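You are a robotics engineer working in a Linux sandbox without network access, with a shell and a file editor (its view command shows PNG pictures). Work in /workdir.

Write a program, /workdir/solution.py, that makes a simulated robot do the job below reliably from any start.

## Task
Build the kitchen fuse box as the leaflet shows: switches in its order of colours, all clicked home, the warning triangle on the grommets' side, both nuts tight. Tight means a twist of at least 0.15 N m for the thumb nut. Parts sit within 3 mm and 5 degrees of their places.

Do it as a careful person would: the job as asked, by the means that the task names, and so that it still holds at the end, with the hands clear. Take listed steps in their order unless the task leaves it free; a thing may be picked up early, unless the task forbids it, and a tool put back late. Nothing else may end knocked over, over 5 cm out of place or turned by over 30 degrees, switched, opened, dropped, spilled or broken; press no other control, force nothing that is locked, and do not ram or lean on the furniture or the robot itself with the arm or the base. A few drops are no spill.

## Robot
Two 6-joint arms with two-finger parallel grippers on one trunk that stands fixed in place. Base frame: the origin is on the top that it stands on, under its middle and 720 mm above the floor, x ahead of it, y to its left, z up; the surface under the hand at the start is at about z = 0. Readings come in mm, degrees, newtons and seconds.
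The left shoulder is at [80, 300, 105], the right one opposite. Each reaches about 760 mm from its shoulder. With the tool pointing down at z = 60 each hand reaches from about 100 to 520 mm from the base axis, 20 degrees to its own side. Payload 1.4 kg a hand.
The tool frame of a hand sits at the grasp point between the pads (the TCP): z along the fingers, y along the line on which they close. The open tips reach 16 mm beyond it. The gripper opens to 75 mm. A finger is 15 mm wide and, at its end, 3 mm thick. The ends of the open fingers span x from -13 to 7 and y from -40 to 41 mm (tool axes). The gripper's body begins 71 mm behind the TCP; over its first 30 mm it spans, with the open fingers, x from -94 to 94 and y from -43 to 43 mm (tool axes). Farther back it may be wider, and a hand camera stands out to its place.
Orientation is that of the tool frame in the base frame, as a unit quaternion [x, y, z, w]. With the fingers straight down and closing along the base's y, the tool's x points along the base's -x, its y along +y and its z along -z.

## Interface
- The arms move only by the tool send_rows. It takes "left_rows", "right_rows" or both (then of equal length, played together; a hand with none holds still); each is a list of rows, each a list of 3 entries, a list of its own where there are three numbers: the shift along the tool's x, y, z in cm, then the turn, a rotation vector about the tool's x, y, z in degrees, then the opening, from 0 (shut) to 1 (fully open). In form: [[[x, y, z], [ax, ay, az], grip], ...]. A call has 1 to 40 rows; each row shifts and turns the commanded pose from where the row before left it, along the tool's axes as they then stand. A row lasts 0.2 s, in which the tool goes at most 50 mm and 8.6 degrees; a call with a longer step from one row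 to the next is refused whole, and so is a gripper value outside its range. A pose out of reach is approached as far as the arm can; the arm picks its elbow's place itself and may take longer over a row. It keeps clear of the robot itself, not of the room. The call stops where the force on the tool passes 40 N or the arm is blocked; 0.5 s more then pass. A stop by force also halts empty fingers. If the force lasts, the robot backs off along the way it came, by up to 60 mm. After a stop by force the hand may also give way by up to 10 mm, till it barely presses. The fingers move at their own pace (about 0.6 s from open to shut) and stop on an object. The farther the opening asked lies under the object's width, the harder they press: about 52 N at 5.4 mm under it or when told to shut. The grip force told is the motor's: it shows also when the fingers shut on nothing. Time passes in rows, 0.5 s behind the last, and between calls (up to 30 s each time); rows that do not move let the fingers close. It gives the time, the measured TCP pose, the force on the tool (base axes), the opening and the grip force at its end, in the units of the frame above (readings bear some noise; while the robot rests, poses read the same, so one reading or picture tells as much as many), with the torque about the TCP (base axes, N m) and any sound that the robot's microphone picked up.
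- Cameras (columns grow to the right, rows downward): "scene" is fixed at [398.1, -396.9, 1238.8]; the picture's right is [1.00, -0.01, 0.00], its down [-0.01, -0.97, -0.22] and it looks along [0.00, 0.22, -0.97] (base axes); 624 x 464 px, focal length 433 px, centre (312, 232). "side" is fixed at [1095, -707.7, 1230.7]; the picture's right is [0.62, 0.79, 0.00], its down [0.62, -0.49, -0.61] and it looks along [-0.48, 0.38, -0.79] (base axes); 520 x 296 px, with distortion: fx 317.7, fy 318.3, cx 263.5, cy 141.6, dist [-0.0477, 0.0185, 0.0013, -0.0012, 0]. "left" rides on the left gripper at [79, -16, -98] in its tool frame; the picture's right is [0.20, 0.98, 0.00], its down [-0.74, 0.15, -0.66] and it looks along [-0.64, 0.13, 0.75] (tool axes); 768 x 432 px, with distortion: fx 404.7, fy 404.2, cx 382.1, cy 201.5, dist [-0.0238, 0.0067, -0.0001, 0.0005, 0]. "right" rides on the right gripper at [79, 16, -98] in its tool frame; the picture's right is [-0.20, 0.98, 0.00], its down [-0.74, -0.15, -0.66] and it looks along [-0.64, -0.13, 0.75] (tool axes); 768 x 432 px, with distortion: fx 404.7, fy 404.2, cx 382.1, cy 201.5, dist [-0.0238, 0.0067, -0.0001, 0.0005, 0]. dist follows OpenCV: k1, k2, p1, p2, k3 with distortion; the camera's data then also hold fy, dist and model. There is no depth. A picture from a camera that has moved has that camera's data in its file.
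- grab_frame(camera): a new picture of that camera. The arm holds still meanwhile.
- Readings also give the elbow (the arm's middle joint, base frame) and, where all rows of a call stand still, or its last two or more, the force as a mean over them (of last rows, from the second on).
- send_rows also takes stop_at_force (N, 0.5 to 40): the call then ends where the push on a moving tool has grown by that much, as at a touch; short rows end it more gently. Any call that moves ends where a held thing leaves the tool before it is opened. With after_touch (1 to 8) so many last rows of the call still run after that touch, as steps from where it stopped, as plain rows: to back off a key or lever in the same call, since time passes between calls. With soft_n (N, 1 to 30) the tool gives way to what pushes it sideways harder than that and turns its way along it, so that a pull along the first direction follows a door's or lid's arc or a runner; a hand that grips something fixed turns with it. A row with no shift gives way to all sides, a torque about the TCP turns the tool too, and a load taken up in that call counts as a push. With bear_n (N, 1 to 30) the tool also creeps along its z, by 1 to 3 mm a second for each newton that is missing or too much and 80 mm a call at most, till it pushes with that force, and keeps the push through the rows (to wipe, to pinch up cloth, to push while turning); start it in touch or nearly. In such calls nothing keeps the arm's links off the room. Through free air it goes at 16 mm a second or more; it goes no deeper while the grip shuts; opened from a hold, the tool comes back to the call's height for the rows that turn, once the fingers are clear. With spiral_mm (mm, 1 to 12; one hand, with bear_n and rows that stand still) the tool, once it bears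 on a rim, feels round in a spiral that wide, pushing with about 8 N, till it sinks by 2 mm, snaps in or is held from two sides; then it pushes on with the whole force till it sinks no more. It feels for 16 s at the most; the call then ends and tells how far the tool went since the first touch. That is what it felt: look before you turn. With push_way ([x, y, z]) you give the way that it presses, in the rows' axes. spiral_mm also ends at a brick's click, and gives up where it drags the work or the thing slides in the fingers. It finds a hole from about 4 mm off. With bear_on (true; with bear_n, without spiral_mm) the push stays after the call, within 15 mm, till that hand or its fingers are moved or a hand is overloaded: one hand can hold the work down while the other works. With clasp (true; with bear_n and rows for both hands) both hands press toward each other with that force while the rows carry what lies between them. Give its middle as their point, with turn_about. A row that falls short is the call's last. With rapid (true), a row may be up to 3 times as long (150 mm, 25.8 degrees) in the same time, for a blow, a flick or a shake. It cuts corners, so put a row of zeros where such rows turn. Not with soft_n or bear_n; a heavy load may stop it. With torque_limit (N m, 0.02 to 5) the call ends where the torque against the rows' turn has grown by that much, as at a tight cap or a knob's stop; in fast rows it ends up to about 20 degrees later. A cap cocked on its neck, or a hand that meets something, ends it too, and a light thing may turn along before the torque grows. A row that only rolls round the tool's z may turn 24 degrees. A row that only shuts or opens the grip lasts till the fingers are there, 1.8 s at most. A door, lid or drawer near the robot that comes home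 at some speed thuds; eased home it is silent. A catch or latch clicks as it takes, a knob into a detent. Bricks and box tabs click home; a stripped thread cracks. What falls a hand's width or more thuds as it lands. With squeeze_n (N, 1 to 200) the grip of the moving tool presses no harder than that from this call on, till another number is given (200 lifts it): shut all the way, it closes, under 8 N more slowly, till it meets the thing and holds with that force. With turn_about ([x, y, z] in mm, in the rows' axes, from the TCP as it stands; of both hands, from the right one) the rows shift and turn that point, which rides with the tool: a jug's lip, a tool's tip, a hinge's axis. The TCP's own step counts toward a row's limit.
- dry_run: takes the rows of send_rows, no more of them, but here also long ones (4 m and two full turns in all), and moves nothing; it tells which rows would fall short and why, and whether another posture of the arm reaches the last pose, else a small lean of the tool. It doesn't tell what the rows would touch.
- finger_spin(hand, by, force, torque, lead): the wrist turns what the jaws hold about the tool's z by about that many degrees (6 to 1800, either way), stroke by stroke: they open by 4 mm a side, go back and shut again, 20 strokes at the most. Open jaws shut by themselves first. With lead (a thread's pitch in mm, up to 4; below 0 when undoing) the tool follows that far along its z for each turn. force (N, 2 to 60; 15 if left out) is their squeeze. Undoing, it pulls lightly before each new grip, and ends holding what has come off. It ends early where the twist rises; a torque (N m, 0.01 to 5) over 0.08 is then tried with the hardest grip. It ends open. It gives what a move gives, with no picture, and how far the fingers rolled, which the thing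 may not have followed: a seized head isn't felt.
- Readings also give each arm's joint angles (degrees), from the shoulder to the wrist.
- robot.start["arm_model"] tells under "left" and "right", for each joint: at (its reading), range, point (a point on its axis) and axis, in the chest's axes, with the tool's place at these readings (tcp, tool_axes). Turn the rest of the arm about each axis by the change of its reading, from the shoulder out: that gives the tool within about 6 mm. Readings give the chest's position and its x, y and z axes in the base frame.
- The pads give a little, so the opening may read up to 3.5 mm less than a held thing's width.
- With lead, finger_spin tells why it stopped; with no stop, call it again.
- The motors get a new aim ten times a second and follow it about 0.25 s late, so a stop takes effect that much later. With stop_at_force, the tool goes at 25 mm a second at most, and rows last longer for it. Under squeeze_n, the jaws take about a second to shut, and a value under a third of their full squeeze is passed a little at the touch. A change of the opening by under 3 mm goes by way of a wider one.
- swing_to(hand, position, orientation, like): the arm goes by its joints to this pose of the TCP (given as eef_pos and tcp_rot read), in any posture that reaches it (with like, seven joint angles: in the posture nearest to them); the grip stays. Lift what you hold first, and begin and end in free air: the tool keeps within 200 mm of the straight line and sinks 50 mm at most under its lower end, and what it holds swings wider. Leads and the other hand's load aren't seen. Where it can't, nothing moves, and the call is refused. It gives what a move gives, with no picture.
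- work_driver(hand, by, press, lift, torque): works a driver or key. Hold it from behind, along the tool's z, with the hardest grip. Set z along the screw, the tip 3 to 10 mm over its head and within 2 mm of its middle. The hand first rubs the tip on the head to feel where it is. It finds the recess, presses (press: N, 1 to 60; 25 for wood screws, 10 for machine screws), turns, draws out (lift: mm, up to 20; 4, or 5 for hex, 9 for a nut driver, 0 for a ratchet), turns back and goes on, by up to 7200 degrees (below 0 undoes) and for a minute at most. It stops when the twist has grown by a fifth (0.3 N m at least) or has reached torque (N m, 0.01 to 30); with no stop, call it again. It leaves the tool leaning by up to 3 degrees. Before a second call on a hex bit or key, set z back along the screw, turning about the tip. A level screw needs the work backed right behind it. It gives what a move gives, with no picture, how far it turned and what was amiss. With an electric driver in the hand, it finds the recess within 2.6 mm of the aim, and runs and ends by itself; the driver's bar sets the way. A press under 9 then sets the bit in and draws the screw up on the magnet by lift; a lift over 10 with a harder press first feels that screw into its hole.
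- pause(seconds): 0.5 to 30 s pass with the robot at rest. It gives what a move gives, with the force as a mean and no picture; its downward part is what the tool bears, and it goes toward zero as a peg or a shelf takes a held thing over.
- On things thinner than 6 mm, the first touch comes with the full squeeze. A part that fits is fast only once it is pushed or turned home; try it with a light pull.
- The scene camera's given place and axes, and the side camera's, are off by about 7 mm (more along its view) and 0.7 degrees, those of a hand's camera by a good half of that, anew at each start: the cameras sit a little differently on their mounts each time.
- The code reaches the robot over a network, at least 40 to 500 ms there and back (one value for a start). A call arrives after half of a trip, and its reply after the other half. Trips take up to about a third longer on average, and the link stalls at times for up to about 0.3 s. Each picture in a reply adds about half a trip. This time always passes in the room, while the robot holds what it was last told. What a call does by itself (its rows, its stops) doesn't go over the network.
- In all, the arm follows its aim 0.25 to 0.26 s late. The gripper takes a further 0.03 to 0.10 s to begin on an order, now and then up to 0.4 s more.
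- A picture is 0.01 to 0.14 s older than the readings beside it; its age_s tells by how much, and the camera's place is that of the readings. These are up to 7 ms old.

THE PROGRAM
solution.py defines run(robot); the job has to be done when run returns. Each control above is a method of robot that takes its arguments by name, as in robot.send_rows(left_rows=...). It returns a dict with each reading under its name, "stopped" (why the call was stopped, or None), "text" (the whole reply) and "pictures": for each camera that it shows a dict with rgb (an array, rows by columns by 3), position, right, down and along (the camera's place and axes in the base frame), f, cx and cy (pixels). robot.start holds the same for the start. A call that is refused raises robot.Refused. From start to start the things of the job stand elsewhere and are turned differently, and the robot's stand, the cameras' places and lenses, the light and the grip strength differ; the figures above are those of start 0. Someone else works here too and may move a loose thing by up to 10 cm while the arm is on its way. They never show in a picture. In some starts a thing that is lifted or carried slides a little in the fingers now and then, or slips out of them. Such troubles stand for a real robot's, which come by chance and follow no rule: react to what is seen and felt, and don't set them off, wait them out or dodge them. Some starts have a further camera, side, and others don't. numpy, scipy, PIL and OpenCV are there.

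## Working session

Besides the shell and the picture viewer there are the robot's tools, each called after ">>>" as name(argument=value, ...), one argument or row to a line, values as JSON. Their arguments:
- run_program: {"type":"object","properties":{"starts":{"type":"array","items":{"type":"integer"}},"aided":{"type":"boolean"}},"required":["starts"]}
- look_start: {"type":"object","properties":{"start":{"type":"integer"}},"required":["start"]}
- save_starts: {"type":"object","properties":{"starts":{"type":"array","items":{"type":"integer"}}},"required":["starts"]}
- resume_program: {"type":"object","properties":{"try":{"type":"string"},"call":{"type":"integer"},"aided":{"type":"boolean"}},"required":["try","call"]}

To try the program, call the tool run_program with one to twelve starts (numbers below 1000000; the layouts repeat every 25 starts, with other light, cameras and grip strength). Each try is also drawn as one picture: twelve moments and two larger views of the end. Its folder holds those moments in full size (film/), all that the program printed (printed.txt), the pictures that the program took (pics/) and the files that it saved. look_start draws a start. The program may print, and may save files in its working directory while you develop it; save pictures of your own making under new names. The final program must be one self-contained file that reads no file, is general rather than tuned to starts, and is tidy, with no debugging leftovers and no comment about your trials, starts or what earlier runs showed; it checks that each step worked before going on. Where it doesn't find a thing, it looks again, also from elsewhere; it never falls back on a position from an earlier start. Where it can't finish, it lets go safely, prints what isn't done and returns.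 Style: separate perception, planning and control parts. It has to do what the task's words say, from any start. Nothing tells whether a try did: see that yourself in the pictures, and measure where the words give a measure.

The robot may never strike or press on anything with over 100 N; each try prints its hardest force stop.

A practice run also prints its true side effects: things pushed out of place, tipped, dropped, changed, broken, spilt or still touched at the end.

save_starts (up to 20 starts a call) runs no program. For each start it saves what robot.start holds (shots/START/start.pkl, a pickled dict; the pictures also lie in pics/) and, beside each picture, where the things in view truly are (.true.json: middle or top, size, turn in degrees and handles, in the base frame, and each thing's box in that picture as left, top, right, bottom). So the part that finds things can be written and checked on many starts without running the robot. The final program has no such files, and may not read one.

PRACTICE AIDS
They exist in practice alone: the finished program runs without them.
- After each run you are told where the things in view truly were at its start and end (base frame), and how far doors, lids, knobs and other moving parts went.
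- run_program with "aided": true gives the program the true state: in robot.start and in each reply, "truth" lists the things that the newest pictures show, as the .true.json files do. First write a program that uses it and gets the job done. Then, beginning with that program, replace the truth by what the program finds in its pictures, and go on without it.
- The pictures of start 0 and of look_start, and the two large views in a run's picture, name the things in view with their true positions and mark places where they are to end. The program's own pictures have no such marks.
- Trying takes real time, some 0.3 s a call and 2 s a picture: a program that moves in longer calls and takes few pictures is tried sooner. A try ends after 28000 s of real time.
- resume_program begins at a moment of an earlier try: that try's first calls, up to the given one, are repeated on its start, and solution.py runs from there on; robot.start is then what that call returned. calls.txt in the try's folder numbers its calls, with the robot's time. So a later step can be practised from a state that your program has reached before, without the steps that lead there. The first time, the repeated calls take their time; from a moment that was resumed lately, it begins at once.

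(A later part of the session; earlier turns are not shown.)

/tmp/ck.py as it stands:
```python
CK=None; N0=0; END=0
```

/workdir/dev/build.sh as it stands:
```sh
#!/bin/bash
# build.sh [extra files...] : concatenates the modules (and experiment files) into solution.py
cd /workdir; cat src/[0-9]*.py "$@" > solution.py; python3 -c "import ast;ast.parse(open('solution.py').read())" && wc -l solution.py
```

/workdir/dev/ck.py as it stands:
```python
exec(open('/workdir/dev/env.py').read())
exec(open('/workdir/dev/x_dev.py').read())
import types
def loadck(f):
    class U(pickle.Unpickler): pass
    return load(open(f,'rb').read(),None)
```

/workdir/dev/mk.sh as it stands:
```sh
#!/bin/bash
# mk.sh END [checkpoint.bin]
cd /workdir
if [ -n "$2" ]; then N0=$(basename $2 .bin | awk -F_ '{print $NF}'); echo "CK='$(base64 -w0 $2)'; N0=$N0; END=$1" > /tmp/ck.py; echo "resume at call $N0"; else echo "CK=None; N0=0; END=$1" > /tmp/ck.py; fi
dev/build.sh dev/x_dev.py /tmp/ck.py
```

```bash
cd /workdir; cat src/30_views.py; cat dev/pr.py
```

```text
# ======================================================================================================
# Perception: pictures and the evidence in them
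# ======================================================================================================


def tone(rgb):
    """Log brightness and two opponent colour values."""
    rgb = np.asarray(rgb, np.float32)
    level = rgb.mean(-1) + 8
    red, green, blue = rgb[..., 0], rgb[..., 1], rgb[..., 2]
    return np.stack([np.log(level), (red - green) / level, ((red + green) / 2 - blue) / level], -1)


def colour_misfit(seen, expected):
    """Squared, normalised distance between tones, with room for shade."""
    strength = np.linalg.norm(expected[..., 1:], axis=-1)
    along = expected[..., 1:] / (strength[..., None] + 1e-6)
    change = seen[..., 1:] - expected[..., 1:]
    radial = (change * along).sum(-1)
    across = (change ** 2).sum(-1) - radial ** 2
    light = seen[..., 0] - expected[..., 0]
    return ((radial / (0.08 + 0.22 * strength)) ** 2 + across / (0.07 + 0.08 * strength) ** 2
            + (light / np.where(light < 0, 0.5, 0.35)) ** 2)


class View:
    """One picture with its lens, its camera's pose and its colours balanced."""

    def __init__(self, picture, gains=None):
        self.pose = frame([picture[k] for k in ('right', 'down', 'along')], picture['position'])
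        self.focal = np.array([picture['f'], picture.get('fy', picture['f'])], float)
        self.centre = np.array([picture['cx'], picture['cy']], float)
        self.dist = np.array(picture.get('dist', [0] * 5), float)
        raw = np.asarray(picture['rgb'], np.float32)
        self.size = np.array(raw.shape[1::-1])
        self.gains = wood_gains(raw, gains)
        self.camera = None
        self.rgb = raw * self.gains.astype(np.float32)

    def pixels(self, points):
        """Pixel places of points given in the camera's frame."""
        depth = np.maximum(points[..., 2], 1.0)
        x, y = points[..., 0] / depth, points[..., 1] / depth
        k1, k2, p1, p2 = self.dist[:4]
        r2 = np.minimum(x * x + y * y, 3.0)
        radial = 1 + r2 * (k1 + k2 * r2)
        bent = [x * radial + 2 * p1 * x * y + p2 * (r2 + 2 * x * x), y * radial + p1 * (r2 + 2 * y * y) + 2 * p2 * x * y]
        return np.stack(bent, -1) * self.focal + self.centre

    def project(self, points):
        return self.pixels(apply(inverse(self.pose), points))

    def rays(self, pixels):
        matrix = np.array([[self.focal[0], 0, self.centre[0]], [0, self.focal[1], self.centre[1]], [0, 0, 1]])
        flat = cv2.undistortPoints(np.array(pixels, float).reshape(-1, 1, 2), matrix, self.dist).reshape(-1, 2)
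        return unit(np.c_[flat, np.ones(len(flat))]) @ self.pose[:3, :3].T

    def on_level(self, pixels, height):
        """Where the rays through the pixels meet a level plane."""
        rays = self.rays(pixels)
        return self.pose[:3, 3] + rays * (height - self.pose[2, 3]) / np.minimum(rays[:, 2:], -0.02)

    def inside(self, pixels, margin=2):
        return ((pixels >= margin) & (pixels <= self.size - 1 - margin)).all(-1)

    def sample(self, pixels):
        """Colours at an array of rows by columns of pixel places."""
        return cv2.remap(self.rgb, pixels.astype(np.float32), None, cv2.INTER_LINEAR, borderMode=cv2.BORDER_REPLICATE)

    def bareness(self):
        """For each pixel, the distance to the nearest one that does not show the bare table."""
        tones = tone(cv2.blur(self.rgb, (2, 2)))
        rivals = np.max([likeness(tones, colour) for colour in (WHITE, GREY, SLATE, BRASS, YELLOW, ORANGE)], 0)
        return cv2.distanceTransform((likeness(tones, WOOD) > np.maximum(rivals, 0.2)).astype(np.uint8), cv2.DIST_L2, 3)


def wood_gains(rgb, before):
    """Factors for the colour channels that give the table its usual colour; those from before where little of it shows."""
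    colours = cv2.blur(rgb, (5, 5))[::4, ::4].reshape(-1, 3)
    tones = tone(colours)
    wooden = (tones[:, 1] > 0.1) & (tones[:, 1] < 0.45) & (tones[:, 2] > 0.17) & (tones[:, 2] < 0.65) & (tones[:, 0] > 3.8)
    if wooden.sum() < (50 if before is None else 700):
        return np.ones(3) if before is None else before
    return np.array(WOOD) / np.median(colours[wooden], 0)


def cast(things, origin, rays):
    """Distance, colour, face normal and index of the thing that each ray meets; the table is index -1."""
    depth = np.where(rays[:, 2] < -1e-3, -(origin[2] + 8) / np.minimum(rays[:, 2], -1e-3), 1e5)
    colour = np.tile(np.array(WOOD, float), (len(rays), 1))
    normal = np.tile([0.0, 0.0, 1.0], (len(rays), 1))
    owner = np.full(len(rays), -1)
    for index, thing in enumerate(things):
        offset = thing.middle - origin
        which = np.flatnonzero(offset @ offset - np.maximum(rays @ offset, 0) ** 2 < thing.shape.radius ** 2)
        if not len(which):
            continue
        reach, face = thing.shape.cast(apply(inverse(thing.pose), origin), rays[which] @ thing.pose[:3, :3])
        hit = reach < depth[which]
        which, face = which[hit], face[hit]
        depth[which], colour[which], owner[which] = reach[hit], thing.shape.colours[face], index
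        normal[which] = thing.shape.normals[face] @ thing.pose[:3, :3].T
    return depth, colour, normal, owner


def upper_points(thing):
    """Some points on the upper half of a thing."""
    points = apply(thing.pose, thing.shape.skin)
    points = points[points[:, 2] >= np.median(points[:, 2])]
    return points[::len(points) // 40 + 1]


def in_sight(lens, camera, screens, points):
    """Which of the points a camera at a pose would see."""
    local = apply(inverse(camera), points)
    seen = (local[:, 2] > 40) & lens.inside(lens.pixels(local), 12)
    if seen.any():
        offsets = points[seen] - camera[:3, 3]
        seen[seen] = cast(screens, camera[:3, 3], unit(offsets))[0] > np.linalg.norm(offsets, axis=1) - 2
    return seen


def shaded(colour, normal):
    return colour * ([0.78, 0.75, 0.72] + np.abs(normal[:, 2:]) * [0.22, 0.25, 0.28])


class Outline:
    """The visible edge points of a thing, and how well the picture fits each at offsets across the edge."""

    def __init__(self, view, thing, others, reach, limit=450):
        origin = view.pose[:3, 3]
        points, directions, first, second, smooth = thing.shape.edges
        toward = apply(inverse(thing.pose), origin) - points
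        facing = np.array([(first * toward).sum(1) > 0, (second * toward).sum(1) > 0])
        keep = np.where(smooth, facing[0] != facing[1], facing.any(0))
        placed = apply(thing.pose, points)
        directions = directions @ thing.pose[:3, :3].T
        rays = unit(placed - origin)
        sideways = np.cross(rays, directions)
        keep &= view.inside(view.project(placed), 4) & (rays @ view.pose[:3, 2] > 0.3)
        keep &= np.linalg.norm(sideways, axis=1) > 0.25
        index = np.flatnonzero(keep)
        if len(index) > 2 * limit:
            index = index[np.linspace(0, len(index) - 1, 2 * limit).astype(int)]
        rays, sideways = rays[index], unit(sideways[index]) / view.focal[0]
        distance = np.linalg.norm(placed[index] - origin, axis=1)
        fan = np.concatenate([unit(rays + k * sideways) for k in (0, -1.3, 1.3, -3.5, 3.5)])
        depth, colour, normal, owner = (a.reshape(5, len(index), *a.shape[1:]) for a in cast([thing] + others, origin, fan))
        jump = np.abs(depth[1] - depth[2]) > 5 * distance / view.focal[0] + 4
        contrast = np.abs(colour[1] - colour[2]).max(1) > 15
        crease = (normal[1] * normal[2]).sum(1) < 0.8
        covered = ((owner > 0) & (depth < distance - 8)).any(0)
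        keep = (depth[0] > distance - 0.4) & ~covered & (jump | contrast | crease) & (owner[1:3] == 0).any(0)
        self.index = index[keep]
        self.points = points[self.index]
        self.weight = np.where(contrast, 1.0, 0.4)[keep]
        self.sides = [tone(shaded(colour[k][keep], normal[k][keep])) for k in (1, 2)]
        self.pixels = view.project(placed[self.index])
        tangent = unit(view.project(placed[self.index] + 0.1 * directions[self.index]) - self.pixels)
        self.normals = np.c_[-tangent[:, 1], tangent[:, 0]]
        beside = view.project(origin + 100 * (rays + sideways)[keep]) - self.pixels
        self.normals *= np.sign((self.normals * beside).sum(1))[:, None]
        self.reach = int(reach)
        if len(self.index):
            self._measure(view, tangent)

    def __len__(self):
        return len(self.index)

    def _measure(self, view, tangent):
        offsets = np.arange(-self.reach - 3, self.reach + 4)
        line = self.pixels[:, None] + offsets[None, :, None] * self.normals[:, None]
        profile = sum(view.sample(line + k * tangent[:, None]) for k in (-1.5, 0, 1.5)) / 3
        slope = np.linalg.norm(profile[:, 3:-1] - profile[:, 1:-3], axis=2)
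        left, here, right = slope[:, :-2], slope[:, 1:-1], slope[:, 2:]
        before, after = tone(profile[:, 1:-5]), tone(profile[:, 5:-1])
        strength = here / (profile[:, 3:-3].mean(2) + 60)
        fit = strength ** 2 / (strength ** 2 + 0.1 ** 2)
        for seen, expected in zip((before, after), self.sides):
            fit *= 0.25 + 0.75 * np.exp(-colour_misfit(seen, expected[:, None]) / 6)
        step = (after - before) - (self.sides[1] - self.sides[0])[:, None]
        size = np.abs(self.sides[1] - self.sides[0])[:, None]
        fit *= 0.1 + 0.9 * np.exp(-((step / ([0.3, 0.1, 0.15] + 0.45 * size)) ** 2).sum(2) / 2)
        peak = (here >= left) & (here > right) & view.inside(line[:, 3:-3])
        self.fit = np.where(peak, fit, 0)
        self.offsets = offsets[3:-3] + np.clip(0.5 * (right - left) / np.maximum(2 * here - left - right, 1e-6), -0.5, 0.5)

    def misses(self, view, pose):
        """How far the edge points lie along their normals from where they were, given a pose in the camera's frame."""
        return ((view.pixels(apply(pose, self.points)) - self.pixels) * self.normals).sum(1)

    def slopes(self, view, pose):
        """Change of those offsets with a twist of the thing in its own frame."""
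        seen = apply(pose, self.points)
        pull = self.normals * view.focal / seen[:, 2:]
        pull = np.c_[pull, -(pull * seen[:, :2]).sum(1) / seen[:, 2]] @ pose[:3, :3]
        return np.c_[pull, np.cross(self.points, pull)]

    def match(self, misses, spread):
        """For each point the way to the edge that fits best, and the trust in it."""
        way = self.offsets - misses[:, None]
        chance = self.fit * np.exp(-0.5 * (way / spread) ** 2)
        best = chance.argmax(1)
        rows = np.arange(len(best))
        top = chance[rows, best]
        return way[rows, best], self.weight * top / (chance.sum(1) + 0.15)

    def support(self, misses, spread=1.2):
        """Share of the outline that the picture bears out."""
        chance = (self.fit * np.exp(-0.5 * ((self.offsets - misses[:, None]) / spread) ** 2)).max(1)
        return float(self.weight @ np.minimum(chance / 0.4, 1) / self.weight.sum())


def likeness(tones, colour):
    """How much tones look like a colour, from 0 to 1."""
    return np.exp(-colour_misfit(tones, tone(np.array(colour) * [0.9, 0.88, 0.87])) / 4)


def painted(shape, labels, eye, places, size):
    """A picture of a shape's solids, each with its label, where its corners show at the places; -1 elsewhere.

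    The eye's place in the shape's frame tells which solids lie in front.
    """
    canvas = np.full(size[::-1], -1, np.int16)
    corners = np.split(np.rint(places * 8).astype(np.int32), np.cumsum([len(solid.corners) for solid in shape.solids])[:-1])
    apart = np.maximum(np.maximum(shape.bounds[:, 0] - eye, eye - shape.bounds[:, 1]), 0)
    for index in np.argsort(-(apart @ [1e-3, 1e-3, 1])):
        cv2.fillConvexPoly(canvas, cv2.convexHull(corners[index]), int(labels[index]), shift=3)
    return canvas


def template_search(view, shape, rests, centre, radius, screens, count=4):
    """Poses on the table near a centre at which the shape's colours fit the picture best, as (score, pose).

    The rests are the poses about the origin to try; the screens are things that may hide the shape.
    The radius may differ between x and y.
    """
    origin = view.pose[:3, 3]
    poses = shift(*centre) @ np.array(rests)
    corners = apply(poses, shape.corners)
    level = float(corners[..., 2].min() + corners[..., 2].max()) / 2
    pitch = max(shape.radius / 22, np.linalg.norm(np.r_[centre, level] - origin) / view.focal[0])
    shadows = origin[:2] + (corners - origin)[..., :2] * (level - origin[2]) / np.minimum(corners[..., 2:] - origin[2], -20) - centre
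    shadows = np.clip(shadows, *both(3 * shape.radius)) / pitch
    lows, highs = np.floor(shadows.min(1)).astype(int) - 4, np.ceil(shadows.max(1)).astype(int) + 5
    span = (np.ones(2) * radius / pitch).astype(int) + 1
    first, last = lows.min(0) - span, highs.max(0) + span
    ground = np.stack(np.meshgrid(*(middle + pitch * np.arange(*ends) for middle, *ends in zip(centre, first, last)), [level]), -1)[:, :, 0]
    pixels = view.project(ground)
    tones = tone(view.sample(pixels))
    depth, _, _, owner = cast(screens, origin, unit(ground[::2, ::2] - origin).reshape(-1, 3))
    hidden = ((owner >= 0) & (depth < np.linalg.norm(ground[::2, ::2] - origin, axis=2).ravel())).reshape(ground[::2, ::2].shape[:2])
    hidden = hidden.repeat(2, 0).repeat(2, 1)[:ground.shape[0], :ground.shape[1]]
    shown = view.inside(pixels) & ~hidden & ((ground - origin) @ view.pose[:3, 2] > 20)
    colours, labels = np.unique([solid.colour for solid in shape.solids], axis=0, return_inverse=True)
    wood = likeness(tones, WOOD)
    maps = [np.where(shown, like / (like + wood + 0.03), 0.3).astype(np.float32) for like in (likeness(tones, colour) for colour in colours)]
    results = []
    for pose, shadow, low, high in zip(poses, shadows, lows, highs):
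        label = painted(shape, labels, apply(inverse(pose), origin), shadow - low, high - low)
        areas = np.bincount(label[label >= 0], minlength=len(colours))
        body = (label >= 0).astype(np.uint8)
        ring = (cv2.dilate(body, np.ones((7, 7))) - body).astype(np.float32)
        shares = np.sqrt(areas) / np.sqrt(areas).sum()
        window = tuple(slice(start, end) for start, end in zip(low - span - first, high + span - first))[::-1]
        score = 0
        for index in np.flatnonzero(areas):
            mask = ((label == index) * shares[index] / areas[index]).astype(np.float32)
            if index == areas.argmax():
                mask -= 0.4 * ring / ring.sum()
            score = score + cv2.matchTemplate(maps[index][window], mask, cv2.TM_CCORR)
        row, column = np.unravel_index(score.argmax(), score.shape)
        results.append((float(score.max()), shift(*((column, row) - span) * pitch) @ pose))
    best = []
    for score, pose in sorted(results, key=lambda result: -result[0]):
        if len(best) < count and all(gap(pose, other)[0] > shape.radius / 4 or gap(pose, other)[1] > 16 for _, other in best):
            best.append((score, pose))
    return best
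"""pr.py RUN.. : perception-only replay of a survey run"""
exec(open('/workdir/dev/ck.py').read())
class Log:
    Refused=Exception
    def __init__(s,d):
        s.log=pickle.load(open(d+'/log.pkl','rb')); s.start=s.log[0][2]; s.n=0; s.t=0; s.wall=0; s.seen=list(s.start.get('truth') or [])
        pics=sorted((f for f in glob.glob(d+'/pics/*.png') if not f.split('/')[-1].startswith('000')),key=lambda f:int(f.split('/')[-1].split('_')[0]))
        s.pics=dict(zip([i for i,l in enumerate(s.log) if l[0]=='grab_frame'],pics))
        for l in s.log[1:]:
            for t in (l[2].get('truth') or []) if l[0]=='grab_frame' else []:
                if not any(u['name']==t['name'] and (t['name'] not in('thumb nut','cable grommet') or np.linalg.norm(np.subtract(u['centre'],t['centre']))<15) for u in s.seen): s.seen.append(t)
    def swing_to(s,**k): return s.start
    def grab_frame(s,camera):
        assert camera in s.pics[s.n]
        return {'pictures':{camera:dict(s.start['pictures'][camera],rgb=cv2.imread(s.pics[s.n])[:,:,::-1])}}
def views(d):
    """yields (job, view) for each survey view"""
    r=Log(d); job=Job(r); D.update(r=r,job=job,t0=time.time(),quiet=1); w=job.world; scenes=0
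    for i,(m,a,o,_) in enumerate(r.log):
        r.n=i
        if i==0 or o=='refused': continue
        if m!='grab_frame':
            side=a.get('hand') or ('left' if 'left_rows' in a else 'right'); job.workers[w.hands[side=='right']].arm.read(o); continue
        c=a['camera']
        if c=='scene':
            scenes+=1; v=w.view(c)
            if scenes==1:
                p=find_box(v,v.arms+w.fixtures); w.box=Piece(w.belief,base_shape(),p,on_table(p,30,5)); w.refine(v,w.box)
            elif scenes==2: w.refine(v,w.box); w.scenery=find_stands(v,w.box.pose,v.arms+w.things())
            if scenes>1: yield job,v
            continue
        v=w.look(w.hands[c=='right'])
        if scenes<2:
            g=find_box(v,w.screens(w.box),w.box.pose)
            if g is not None: w.refine(v,w.box,g)
        else:
            w.refine(v,w.box); v.file=r.pics[i]; yield job,v
if __name__=='__main__':
    install()
    for d in sys.argv[1:]:
        k=0; W=[]
        for job,v in views(d):
            if hasattr(v,'file'):
                t0=time.time(); k+=1; Review(job.world,v,W); print(k,v.file[-14:],f'{time.time()-t0:.1f}s')
                if not job.world.missing(job.kinds) and all(p.proven for p in job.world.parts): break
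            W.append(v)
        report(job); print('missing',[k.name for k in job.world.missing(job.world.kinds)])
```

```bash
cd /workdir; cat src/25_kit.py; cat src/35_fitting.py
```

```text
# ======================================================================================================
# The kit: kinds of parts, how they can be held, and their seats in the leaflet's order
# ======================================================================================================

PITCHES = (0, 11, -11, 22, -22, 33, -33, 45, -45, 55, -55, 66, -66, 78, -78, 90, -90,
           102, -102, 114, -114, 125, -125, 135, -135, 147, -147, 158, -158, 169, -169, 180)


class Grasp:
    """A pose of the tool in a part's frame, with the part's width there and a cost: the lower, the surer.

    A weak grasp lies too far from the part's middle to lift it, but will do to drag it.
    """

    def __init__(self, pose, width, cost=0.0, weak=False):
        self.pose, self.width, self.cost, self.weak = pose, width, cost, weak
        self.back = shift(z=-20)

    @property
    def slant(self):
        """Degrees between the fingers and the part's own way down."""
        return float(np.degrees(np.arccos(np.clip(-self.pose[2, 2], -1, 1))))

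    def opening(self, spare):
        return min(self.width + spare, FULL_OPENING)


def pinches(axis, width, spots, cost=0.0, pitches=PITCHES, weak=False):
    """Grasps that close along an axis with the pads on the spots, from both sides and pitched about that axis."""
    facing = {'x': turn('z', 90), 'y': np.eye(4), 'z': turn('x', 90)}[axis]
    return [Grasp(shift(*spot) @ facing @ turn('z', yaw) @ turn('y', -pitch) @ DOWN @ shift(*-PAD), width, cost, weak)
            for spot in spots for yaw in (0, 180) for pitch in pitches]


class Kind:
    """A kind of part. It may lie on the table turned by any of the tumbles, and looks the same turned by the twins.

    The key is the colour by which it is spotted. A kind with a holder stands upright only in that.
    """

    def __init__(self, name, shape, key, grasps, tumbles=(), twins=(0,), count=1, holder=None):
        self.name, self.shape, self.key, self.count, self.holder = name, shape, key, count, holder
        self.twins = [turn('z', angle) for angle in twins]
        self.rests = [shift(z=3 if holder else 0) @ self._resting(np.eye(4))] + [self._resting(turn(*tumble)) for tumble in tumbles]
        self.steady = self.rests[1:] if holder else self.rests
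        self.lies = [rest @ twin for rest in self.rests for twin in self.twins[:2]]
        self._grasps = grasps
        keyed = np.vstack([solid.corners for solid in shape.solids if (solid.colour == key).all()])
        self.key_point, self.key_area = (keyed.min(0) + keyed.max(0)) / 2, np.sort(np.ptp(keyed, axis=0))[1:].prod()
        self.family = 'dark' if max(key) < 100 else 'pale' if min(key) > 170 else 'bright'

    def laid(self, pose):
        """The pose at rest on the table that is nearest to a pose."""
        rest = max(self.lies, key=lambda rest: rest[2, :3] @ pose[2, :3])
        return planar(*apply(pose, self.shape.middle)[:2], yaw_of(pose @ inverse(rest))) @ rest

    def _resting(self, rotation):
        middle, corners = apply(rotation, self.shape.middle), apply(rotation, self.shape.corners)
        return shift(-middle[0], -middle[1], -corners[:, 2].min()) @ rotation

    def _room(self, pose, opening):
        hull = hand_hull(opening)
        return (self.shape.distance(apply(pose, hull[:, :3])) - hull[:, 3]).min()

    def grasps(self):
        """The grasps, raised a little where they graze the part or the table, that leave enough of both pads on the part."""
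        pad = np.array([(x, 0, z) for z in np.arange(15, -6, -1) for x in np.arange(6, np.interp(z, *FINGER.T[:2]), -1)])
        kept = []
        for grasp in self._grasps:
            downward = [rest for rest in self.lies if (rest @ grasp.pose)[2, 2] < -0.38]
            if not downward:
                continue
            pose, hull = grasp.pose, hand_hull(grasp.opening(5))
            for rest in downward:
                height = (apply(rest @ pose, hull[:, :3])[:, 2] - hull[:, 3]).min()
                if -3.5 < height < 1.5:
                    pose = shift(*rest[2, :3] * (1.5 - height)) @ pose
            raised = (shift(z=rise) @ pose for rise in np.arange(0, 5, 0.7))
            pose = next((higher for higher in raised if self._room(higher, grasp.opening(5)) > 1.4), None)
            if pose is None:
                continue
            area = min((self.shape.distance(apply(pose, pad + [0, y, 0])) < 0).sum() for y in both(grasp.width / 2 - 1))
            if area > (3 if grasp.cost > 1 else 25):
                kept.append(Grasp(pose, grasp.width, grasp.cost + 60 / max(area, 25), grasp.weak))
                kept[-1].back = next(shift(z=-z) for z in range(20, 120, 6) if self._room(pose @ shift(z=-z), grasp.width / 2) > 7 or z > 110)
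        return kept


class Seat:
    """Where a part of a kind belongs in the box, and the offsets from there by which it comes in, farthest first.

    The part goes home in one of three ways: 'click', 'slide' or 'screw'. The spot is where it may be pressed on.
    A part that stops higher above its seat than the catch has missed its way.
    """

    def __init__(self, kind, pose, entry, way, spot, catch=3.2):
        self.kind, self.pose, self.way, self.spot, self.catch = kind, pose, way, np.array(spot, float), catch
        self.entry = [shift(*offset) for offset in entry]
        self.part, self.home = None, False

    def miss(self, pose):
        """The twist, in the box's axes, by which a part at a pose in the box is off this seat."""
        twists = [to_twist(shift(*-self.pose[:3, 3]) @ pose @ inverse(twin)) for twin in self.kind.twins]
        return min(twists, key=lambda twist: np.linalg.norm(twist[3:])) * [1, 1, 1, 1, 1, self.way != 'screw']


def module_grasps(poles, top):
    sideways = pinches('x', 18 * poles - 0.6, [(0, 10, 62), (0, 0, 40)] if top > 60 else [(0, 0, 38)], 0.5, PITCHES[:13])
    return sideways + pinches('z', SHOULDER, [(0, y, SHOULDER / 2) for y in both(34)], 0.8)


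def switch_kind(name, colour, poles):
    nose = pinches('y', 45, [(x, 0, z) for x in (0, -2.5, 2.5) for z in (68, 63)], 0, PITCHES[:21])
    return Kind(name, switch_shape(colour, poles), colour, nose + module_grasps(poles, NOSE_TOP), [('y', 90), ('y', -90)])


def surge_base_kind():
    clips = pinches('y', 45.4, [(x, 0, 54) for x in (0, -2.5, 2.5)], 0, PITCHES[:21])
    return Kind('surge protector base', surge_base_shape(), WHITE, clips + module_grasps(1, 57), [('y', 90), ('y', -90)])


def bar_kind(name, colour):
    grasps = pinches('y', 14, [(0, 0, 12)]) + pinches('y', 14, [(x, 0, 12) for x in both(20)], 0.7, PITCHES[:9])
    grasps += pinches('x', 60, [(0, 0, 10)], 0.5) + pinches('z', 22.2, [(0, 0, 11.1)], 0.8)
    return Kind(name, bar_shape(colour), colour, grasps, [('x', 90), ('x', 180)], (0, 180))


def grommet_kind():
    grasps = pinches('y', 12.9, [(0, 0, 13)]) + pinches('x', 31.8, [(0, 0, 13)], 0.5) + pinches('z', 20.3, [(0, 0, 10.15)], 0.8)
    return Kind('cable grommet', grommet_shape(), BLACK, grasps, [('x', 90), ('y', 90)], (0, 180), 2)


def comb_kind():
    grasps = pinches('x', 19.6, [(0, 0, 20.5), (0, 0, 22.5)], 0, PITCHES[:23] + (51, -51, 58, -58))
    grasps += pinches('y', 9.6, [(0, 0, 20.5)], 0, PITCHES[:9]) + pinches('z', 13.5, [(x, 0, 6.75) for x in (-45, -27, 27, 45)], 1.5)
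    holder = Kind('comb holder', holder_shape(), PITCH_BLACK, [], [], (0, 180))
    return Kind('busbar comb', comb_shape(), SLATE, grasps, [('x', 90)], (0, 180), holder=holder)


def cartridge_kind():
    grasps = pinches('y', 38, [(x, 0, z) for x in (0, -2, 2) for z in (21, 19)], 0, PITCHES[:7])
    grasps += pinches('y', 38, [(0, 0, 15)]) + pinches('x', 17, [(0, 0, 15)], 0.5) + pinches('z', 24, [(0, 0, 12)], 0.8)
    return Kind('surge cartridge', cartridge_shape(), TEAL, grasps, [('y', 90), ('x', 90), ('x', 180)], (0, 180))


def cover_kind():
    grasps = [grasp for x in (0, -25, 25, -50, 50) for grasp in pinches('y', 54.4, [(x, 0, 60)], (x / 30) ** 2, PITCHES[:11])]
    grasps += pinches('x', 3.4, [(x, 0, 60) for x in both(91.9)], 0, PITCHES[:11], True)
    grasps += pinches('y', 54.4, [(x, 0, 60) for x in both(84)], 0, PITCHES[:11], True)
    return Kind('fuse box cover', cover_shape(), YELLOW, grasps)


def nut_kind():
    grasps = [Grasp(turn('z', angle) @ grasp.pose, grasp.width)
              for angle in range(0, 180, 20) for grasp in pinches('y', 24, [(0, 0, 11)], 0, PITCHES[:11])]
    return Kind('thumb nut', nut_shape(), BLACK, grasps, [], range(0, 360, 20), 2)


def window_kind():
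    grasps = pinches('y', 10.2, [(0, 0, 13)], 0, PITCHES[:11]) + pinches('x', 38.4, [(0, 0, 13)], 0.5, PITCHES[:11])
    grasps += pinches('y', 54.2, [(x, 0, 6) for x in both(70)], 0, PITCHES[:11], True)
    return Kind('clear window', window_shape(), GREY, grasps, [], (0, 180))


def leaflet_seats():
    """The seats of all parts, in the order of the leaflet's steps."""
    bars = bar_kind('blue neutral bar', DEEP_BLUE), bar_kind('green earth bar', DEEP_GREEN)
    seats = [Seat(kind, shift(*pocket, FLOOR + 1), [(0, 0, 22), (0, 0, 10)], 'click', (0, 0, 22.2)) for kind, pocket in zip(bars, POCKETS)]
    grommet, nut = grommet_kind(), nut_kind()
    seats += [Seat(grommet, shift(*notch, FLOOR + 1), [(0, 0, 34), (0, 0, 25)], 'slide', (0, 0, 20.3)) for notch in NOTCHES]
    row = [switch_kind('red main switch', RED, 2), surge_base_kind(), switch_kind('black leakage switch', BLACK, 2)]
    row += [switch_kind(name + ' breaker', colour, 1) for name, colour in
            (('purple', PURPLE), ('blue', BLUE), ('yellow', YELLOW), ('orange', ORANGE), ('green', GREEN))]
    for kind, x in zip(row, (-72, -45, -18, 9, 27, 45, 63, 81)):
        entry = [(10, 0, 39), (0, 0, 32)] if x > 70 else [(10, 0, 31 if x > 60 else 21), (0, 0, 9)]
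        seats.append(Seat(kind, shift(x, 0, RAIL), entry, 'click', (0, 0, SHOULDER) if kind is row[1] else (0, 10, NOSE_TOP)))
    seats.append(Seat(comb_kind(), shift(36, SOCKET_Y, RAIL + SHOULDER - 8.8), [(0, -6, 24), (0, 0, 13)], 'slide', (0, 0, 25.6)))
    seats.append(Seat(cartridge_kind(), shift(-45, 0, RAIL + SHOULDER), [(0, 0, 38), (0, 0, 28)], 'click', (0, 0, 24), 7.5))
    seats.append(Seat(cover_kind(), shift(z=WALL_TOP), [(0, 0, 72), (0, 0, 22)], 'slide', (0, -42, COVER_TOP)))
    seats += [Seat(nut, shift(*stud, WALL_TOP + COVER_TOP), [(0, 0, 22), (0, 0, 16)], 'screw', (0, 0, NUT_HEIGHT), 9) for stud in STUDS]
    seats.append(Seat(window_kind(), shift(z=WALL_TOP + COLLAR_TOP - 4.5), [(0, 0, 18), (0, 0, 9)], 'click', (0, 0, 17.5)))
    return seats

# ======================================================================================================
# Perception: fitting shapes to pictures
# ======================================================================================================


class Fit:
    """A thing's pose as a picture shows it: the twist from the expected pose, and how sure that is."""

    def __init__(self, twist, information, support, cover, size):
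        self.twist, self.information, self.support, self.cover, self.size = twist, information, support, cover, size

    @property
    def score(self):
        return self.support + self.cover

    @property
    def good(self):
        return self.size >= 20 and self.support > 0.27 and self.cover > 0.5 and self.score > 0.93

    def __repr__(self):
        return f'edges {self.support:.2f} of {self.size}, colours {self.cover:.2f}'


NO_FIT = Fit(np.zeros(6), np.zeros((6, 6)), 0.0, 0.0, 0)


def pixel_grid(view, thing, count):
    """About so many pixel places, in rows and columns, over where a thing shows."""
    pixels = view.project(apply(thing.pose, thing.shape.corners))
    low = np.clip(pixels.min(0), 2, view.size - 5)
    high = np.clip(pixels.max(0), low + 1, view.size - 3)
    step = max(1.0, np.sqrt(np.prod(high - low) / count))
    return np.stack(np.meshgrid(np.arange(low[0], high[0], step), np.arange(low[1], high[1], step)), -1)


def colour_cover(view, thing, others):
    """Share of the thing's visible faces that show its colours, small faces counting for more."""
    grid = pixel_grid(view, thing, 1500)
    _, colour, normal, owner = cast([thing] + others, view.pose[:3, 3], view.rays(grid))
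    own = owner == 0
    if own.sum() < 10:
        return 0.0
    seen = tone(view.sample(grid)).reshape(-1, 3)[own]
    misfit = colour_misfit(seen, tone(shaded(colour[own], normal[own])))
    agrees = np.exp(-(misfit / 10) ** 2) * np.where(colour_misfit(seen, tone(WOOD)) + 1 < misfit, 0.2, 1)
    labels = np.unique(colour[own], axis=0, return_inverse=True)[1]
    weights = np.bincount(labels)[labels] ** -0.5
    return float(weights @ agrees / weights.sum())


def preference(view, thing, rival, others):
    """How much better a thing suits the picture than a rival does, from -1 to 1, where their colours differ."""
    grid = pixel_grid(view, thing, 6000)
    seen, rays = tone(view.sample(grid)).reshape(-1, 3), view.rays(grid)
    first, second = (cast([candidate] + others, view.pose[:3, 3], rays) for candidate in (thing, rival))
    differ = np.abs(first[1] - second[1]).max(1) > 40
    misfits = [np.minimum(colour_misfit(seen[differ], tone(shaded(colour[differ], normal[differ]))), 4) for _, colour, normal, _ in (first, second)]
    return float((misfits[1] - misfits[0]).sum() / 4 / (differ.sum() + 20))


def descend(view, outline, relative, twist, stiffness, spreads):
    """Gauss-Newton steps toward the edges in the picture, held back by a prior on the twist."""
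    worth = 40 / (40 + len(outline)) / 0.5 ** 2
    for spread in spreads:
        pose = relative @ from_twist(twist)
        way, trust = outline.match(outline.misses(view, pose), spread)
        slopes = outline.slopes(view, pose)
        weighted = slopes * (trust * worth / spread ** 2)[:, None]
        information = weighted.T @ slopes
        twist = twist + np.linalg.solve(information + stiffness, weighted.T @ way - stiffness @ twist)
    return twist, information


def align(view, thing, others, prior, guess=np.zeros(6), within=14.0):
    """Fits a thing to a picture. The prior is the covariance of its twist; within bounds the search round the guess, in pixels."""
    relative = inverse(view.pose) @ thing.pose
    stiffness = np.linalg.inv(prior)
    guessed = Thing(thing.shape, thing.pose @ from_twist(guess))
    outline = Outline(view, guessed, others, 4, 120)
    if len(outline) < 10:
        return NO_FIT
    slopes = outline.slopes(view, relative)
    search = np.linalg.inv(stiffness + slopes.T @ slopes / len(outline) / within ** 2)
    blur = float(np.sqrt(np.mean(((slopes @ search) * slopes).sum(1))))
    twist = guess
    if blur > 0.8:
        outline = Outline(view, guessed, others, min(3 * blur + 4, 36), 150)
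        slopes = outline.slopes(view, relative)
        coarse = float(np.clip(blur / 3, 1.2, 3))
        kernel = np.exp(-0.5 * ((outline.offsets[:, None] - np.arange(-outline.reach, outline.reach + 1)[:, None]) / coarse) ** 2)
        table = np.minimum((outline.fit[:, None] * kernel).max(2), 0.5) * outline.weight[:, None]
        table[:, [0, -1]] = 0
        draws = np.random.default_rng(0).normal(size=(3000, 6)) * np.linspace(0, 1.5, 3000)[:, None]
        twists = draws @ np.linalg.cholesky(search).T
        misses = twists @ slopes.T
        cells = np.clip(np.rint(misses).astype(int) + outline.reach, 0, 2 * outline.reach)
        scores = table[np.arange(len(outline)), cells].sum(1) / outline.weight.sum() - 0.001 * (draws ** 2).sum(1)
        results = []
        for _ in range(5):
            best = scores.argmax()
            scores[np.sqrt(((misses - misses[best]) ** 2).mean(1)) < coarse] = -1
            twist = descend(view, outline, relative, guess + twists[best], stiffness, coarse * np.array([1.3, 1, 1, 0.7]))[0]
            twist = descend(view, outline, relative, twist, stiffness, (1.2, 1))[0]
            support = outline.support(outline.misses(view, relative @ from_twist(twist)))
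            results.append((support - 0.004 * twist @ stiffness @ twist, twist))
        twist = max(results, key=lambda result: result[0])[1]
    outline = Outline(view, Thing(thing.shape, thing.pose @ from_twist(twist)), others, 5)
    if len(outline) < 10:
        return NO_FIT
    twist, information = descend(view, outline, relative, twist, stiffness, (1.6, 1.2, 1, 1))
    support = outline.support(outline.misses(view, relative @ from_twist(twist)))
    cover = colour_cover(view, Thing(thing.shape, thing.pose @ from_twist(twist)), others)
    return Fit(twist, information, support, cover, len(outline))


def spreads(across, up, tilt, yaw):
    """Standard deviations of a twist, from mm and degrees."""
    return np.r_[across, across, up, np.radians([tilt, tilt, yaw])]


def covariance(spread, axes=np.eye(4)):
    """Covariance of a twist in a thing's frame, from standard deviations about a pose that is given in that frame."""
    return adjoint(axes) @ np.diag(np.square(spread)) @ adjoint(axes).T


class Belief:
    """Joint uncertainty of all estimates: a Kalman filter over blocks of six numbers.

    Each block has an owner with a method correct(change) that holds the estimate itself.
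    """

    def __init__(self):
        self.covariance = np.zeros((0, 0))
        self.slots = {}

    def reset(self, owner, spread):
        """Makes the owner's error independent of all others."""
        if owner not in self.slots:
            self.slots[owner] = slice(len(self.covariance), len(self.covariance) + 6)
            self.covariance = np.pad(self.covariance, (0, 6))
        self.fade(owner, np.zeros(6))
        self.loosen(owner, spread)

    def remove(self, owner):
        self.covariance = np.delete(np.delete(self.covariance, self.slots[owner], 0), self.slots.pop(owner), 1)
        self.slots = {other: slice(6 * index, 6 * index + 6) for index, other in enumerate(self.slots)}

    def fade(self, owner, factors):
        slot = self.slots[owner]
        self.covariance[slot] *= factors[:, None]
        self.covariance[:, slot] *= factors

    def loosen(self, owner, spread):
        """Adds a covariance matrix, or independent standard deviations."""
        slot = self.slots[owner]
        self.covariance[slot, slot] += spread if np.ndim(spread) == 2 else np.diag(np.square(spread))

    def matrix(self, terms):
        result = np.zeros((6, len(self.covariance)))
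        for owner, factor in terms:
            result[:, self.slots[owner]] += factor
        return result

    def spread(self, terms):
        """Covariance of a sum of (owner, matrix) terms."""
        matrix = self.matrix(terms)
        return matrix @ self.covariance @ matrix.T

    def rewrite(self, owner, terms):
        """Makes the owner's error the given sum of errors, as when a part changes hands."""
        change = np.eye(len(self.covariance))
        change[self.slots[owner]] = self.matrix(terms)
        self.covariance = change @ self.covariance @ change.T

    def update(self, terms, prior, fit):
        """Takes in a fit of the twist that the terms describe."""
        link = self.covariance @ self.matrix(terms).T
        change = link @ np.linalg.solve(prior, fit.twist)
        self.covariance -= link @ fit.information @ np.linalg.solve(np.eye(6) + prior @ fit.information, link.T)
        self.covariance = (self.covariance + self.covariance.T) / 2
        for owner, slot in self.slots.items():
            owner.correct(change[slot])


class Numbers:
    """Six estimated numbers."""

    def __init__(self, belief, spread, value=0.0):
        self.value = np.zeros(6) + value
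        belief.reset(self, np.array(spread, float))

    def correct(self, change):
        self.value += change


class Link:
    """An estimated pose, relative to the room, to a hand or to another link."""

    def __init__(self, belief, local, spread, parent=None):
        self.local, self.parent = local, parent
        belief.reset(self, spread)

    def correct(self, change):
        self.local = self.local @ from_twist(change)

    @property
    def pose(self):
        return self.local if self.parent is None else self.parent.pose @ self.local

    def terms(self):
        """The error of the pose, as a twist in its own frame, in terms of the estimates' errors."""
        inherited = [] if self.parent is None else carried(self.parent.terms(), self.local)
        return inherited + [(self, np.eye(6))]


def carried(terms, relative, sign=1):
    """The same twist, in a frame that lies at a relative pose."""
    return [(owner, sign * adjoint(inverse(relative)) @ factor) for owner, factor in terms]


class Hand:
    """Where a tool truly is, given its arm's joint readings and what the pictures have taught."""

    SLACK = np.array([0.08, 0.08, 0.1, 0.15, 0.15, 0.15])

    def __init__(self, belief, start, side):
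        self.belief, self.side = belief, side
        self.model = Kinematics(start, side)
        self.joints = self.model.home.copy()
        self.opening = start[side + '_grip_width']
        self.offset = Numbers(belief, [1.5, 1.5, 2, 2.5, 2.5, 3])
        self.sag = Numbers(belief, [0.001, 0.03, 0.04, 0.08, 0.15, 0.001], [0, 0.045, 0.04, 0.26, 0.25, 0])
        self.play = Numbers(belief, [0.001, 0.1, 0.001, 0.08, 0.08, 0.001], [0, 0.1, 0, 0.17, 0.17, 0])
        self.slack = Numbers(belief, self.SLACK)
        # The readings are about right at the start, whatever the joints' offsets: the arm's frame is shifted to suit.
        self.base = Link(belief, np.eye(4), covariance(np.r_[4, 4, 5, np.radians([0.25, 1.0, 0.01])], shift(*self.model.base)))
        cancelling = np.vstack([-self.model.tool[:3, :3] @ self.model.jacobian(self.joints)[:3], np.zeros((3, 6))])
        belief.rewrite(self.base, [(self.base, np.eye(6)), (self.offset, cancelling)])
        self.link_shapes = [rod(*self.model.points[index:index + 2], 55).shape for index in (1, 2)]
        self.lens = View(start['pictures'][side])
        self.camera = Link(belief, inverse(self.model.tool) @ self.lens.pose, spreads(2.5, 3, 0.4, 0.4), self)

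    def error(self, joints):
        """True angles less readings; for an array of postures, with the sag of the present one."""
        weight = self.model.weight(joints if np.ndim(joints) == 1 else self.joints)
        return self.offset.value + self.slack.value + self.sag.value * weight + self.play.value * np.tanh(weight / 0.1)

    def pose_at(self, joints):
        return self.base.pose @ self.model.forward(joints + self.error(joints))

    @property
    def pose(self):
        return self.pose_at(self.joints)

    @property
    def shape(self):
        return hand_shape(round(self.opening, 1))

    def links(self, joints):
        """Rough shapes of the upper arm and the forearm in a posture."""
        points = apply(self.base.pose, self.model.chain(joints + self.error(joints))[1])
        return [Thing(shape, along(*points[index:index + 2])) for index, shape in enumerate(self.link_shapes, 1)]

    @property
    def body(self):
        """Rough shapes of the whole arm."""
        joint, camera, palm = self.model.chain(self.joints + self.error(self.joints))[1][3], self.camera.pose[:3, 3], apply(self.pose, [-44, 0, -110])
        wrist = [rod(apply(self.base.pose, joint), palm, 60), rod(palm, camera + 0.2 * (camera - palm), 28)]
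        return self.links(self.joints) + wrist + [Thing(self.shape, self.pose)]

    def terms(self):
        jacobian, weight = self.model.jacobian(self.joints + self.error(self.joints)), self.model.weight(self.joints)
        own = [(self.offset, jacobian), (self.slack, jacobian), (self.sag, jacobian * weight), (self.play, jacobian * np.tanh(weight / 0.1))]
        return own + carried(self.base.terms(), inverse(self.base.pose) @ self.pose)

    def readings_for(self, pose):
        """The joint readings at which the tool truly has a pose, or each of an array of poses."""
        joints = self.model.solve(inverse(self.base.pose) @ pose)
        return joints - self.error(joints - self.offset.value)

    def moved_to(self, joints):
        """Takes in new readings; the farther a joint has turned, the less its slack is known."""
        kept = np.exp(-np.abs(joints - self.joints) / 12)
        self.slack.value *= kept
        self.belief.fade(self.slack, kept)
        self.belief.loosen(self.slack, self.SLACK * np.sqrt(1 - kept ** 2))
        self.joints = joints
```

```bash
cd /workdir; dev/mk.sh 0
```

```text
2926 solution.py
```

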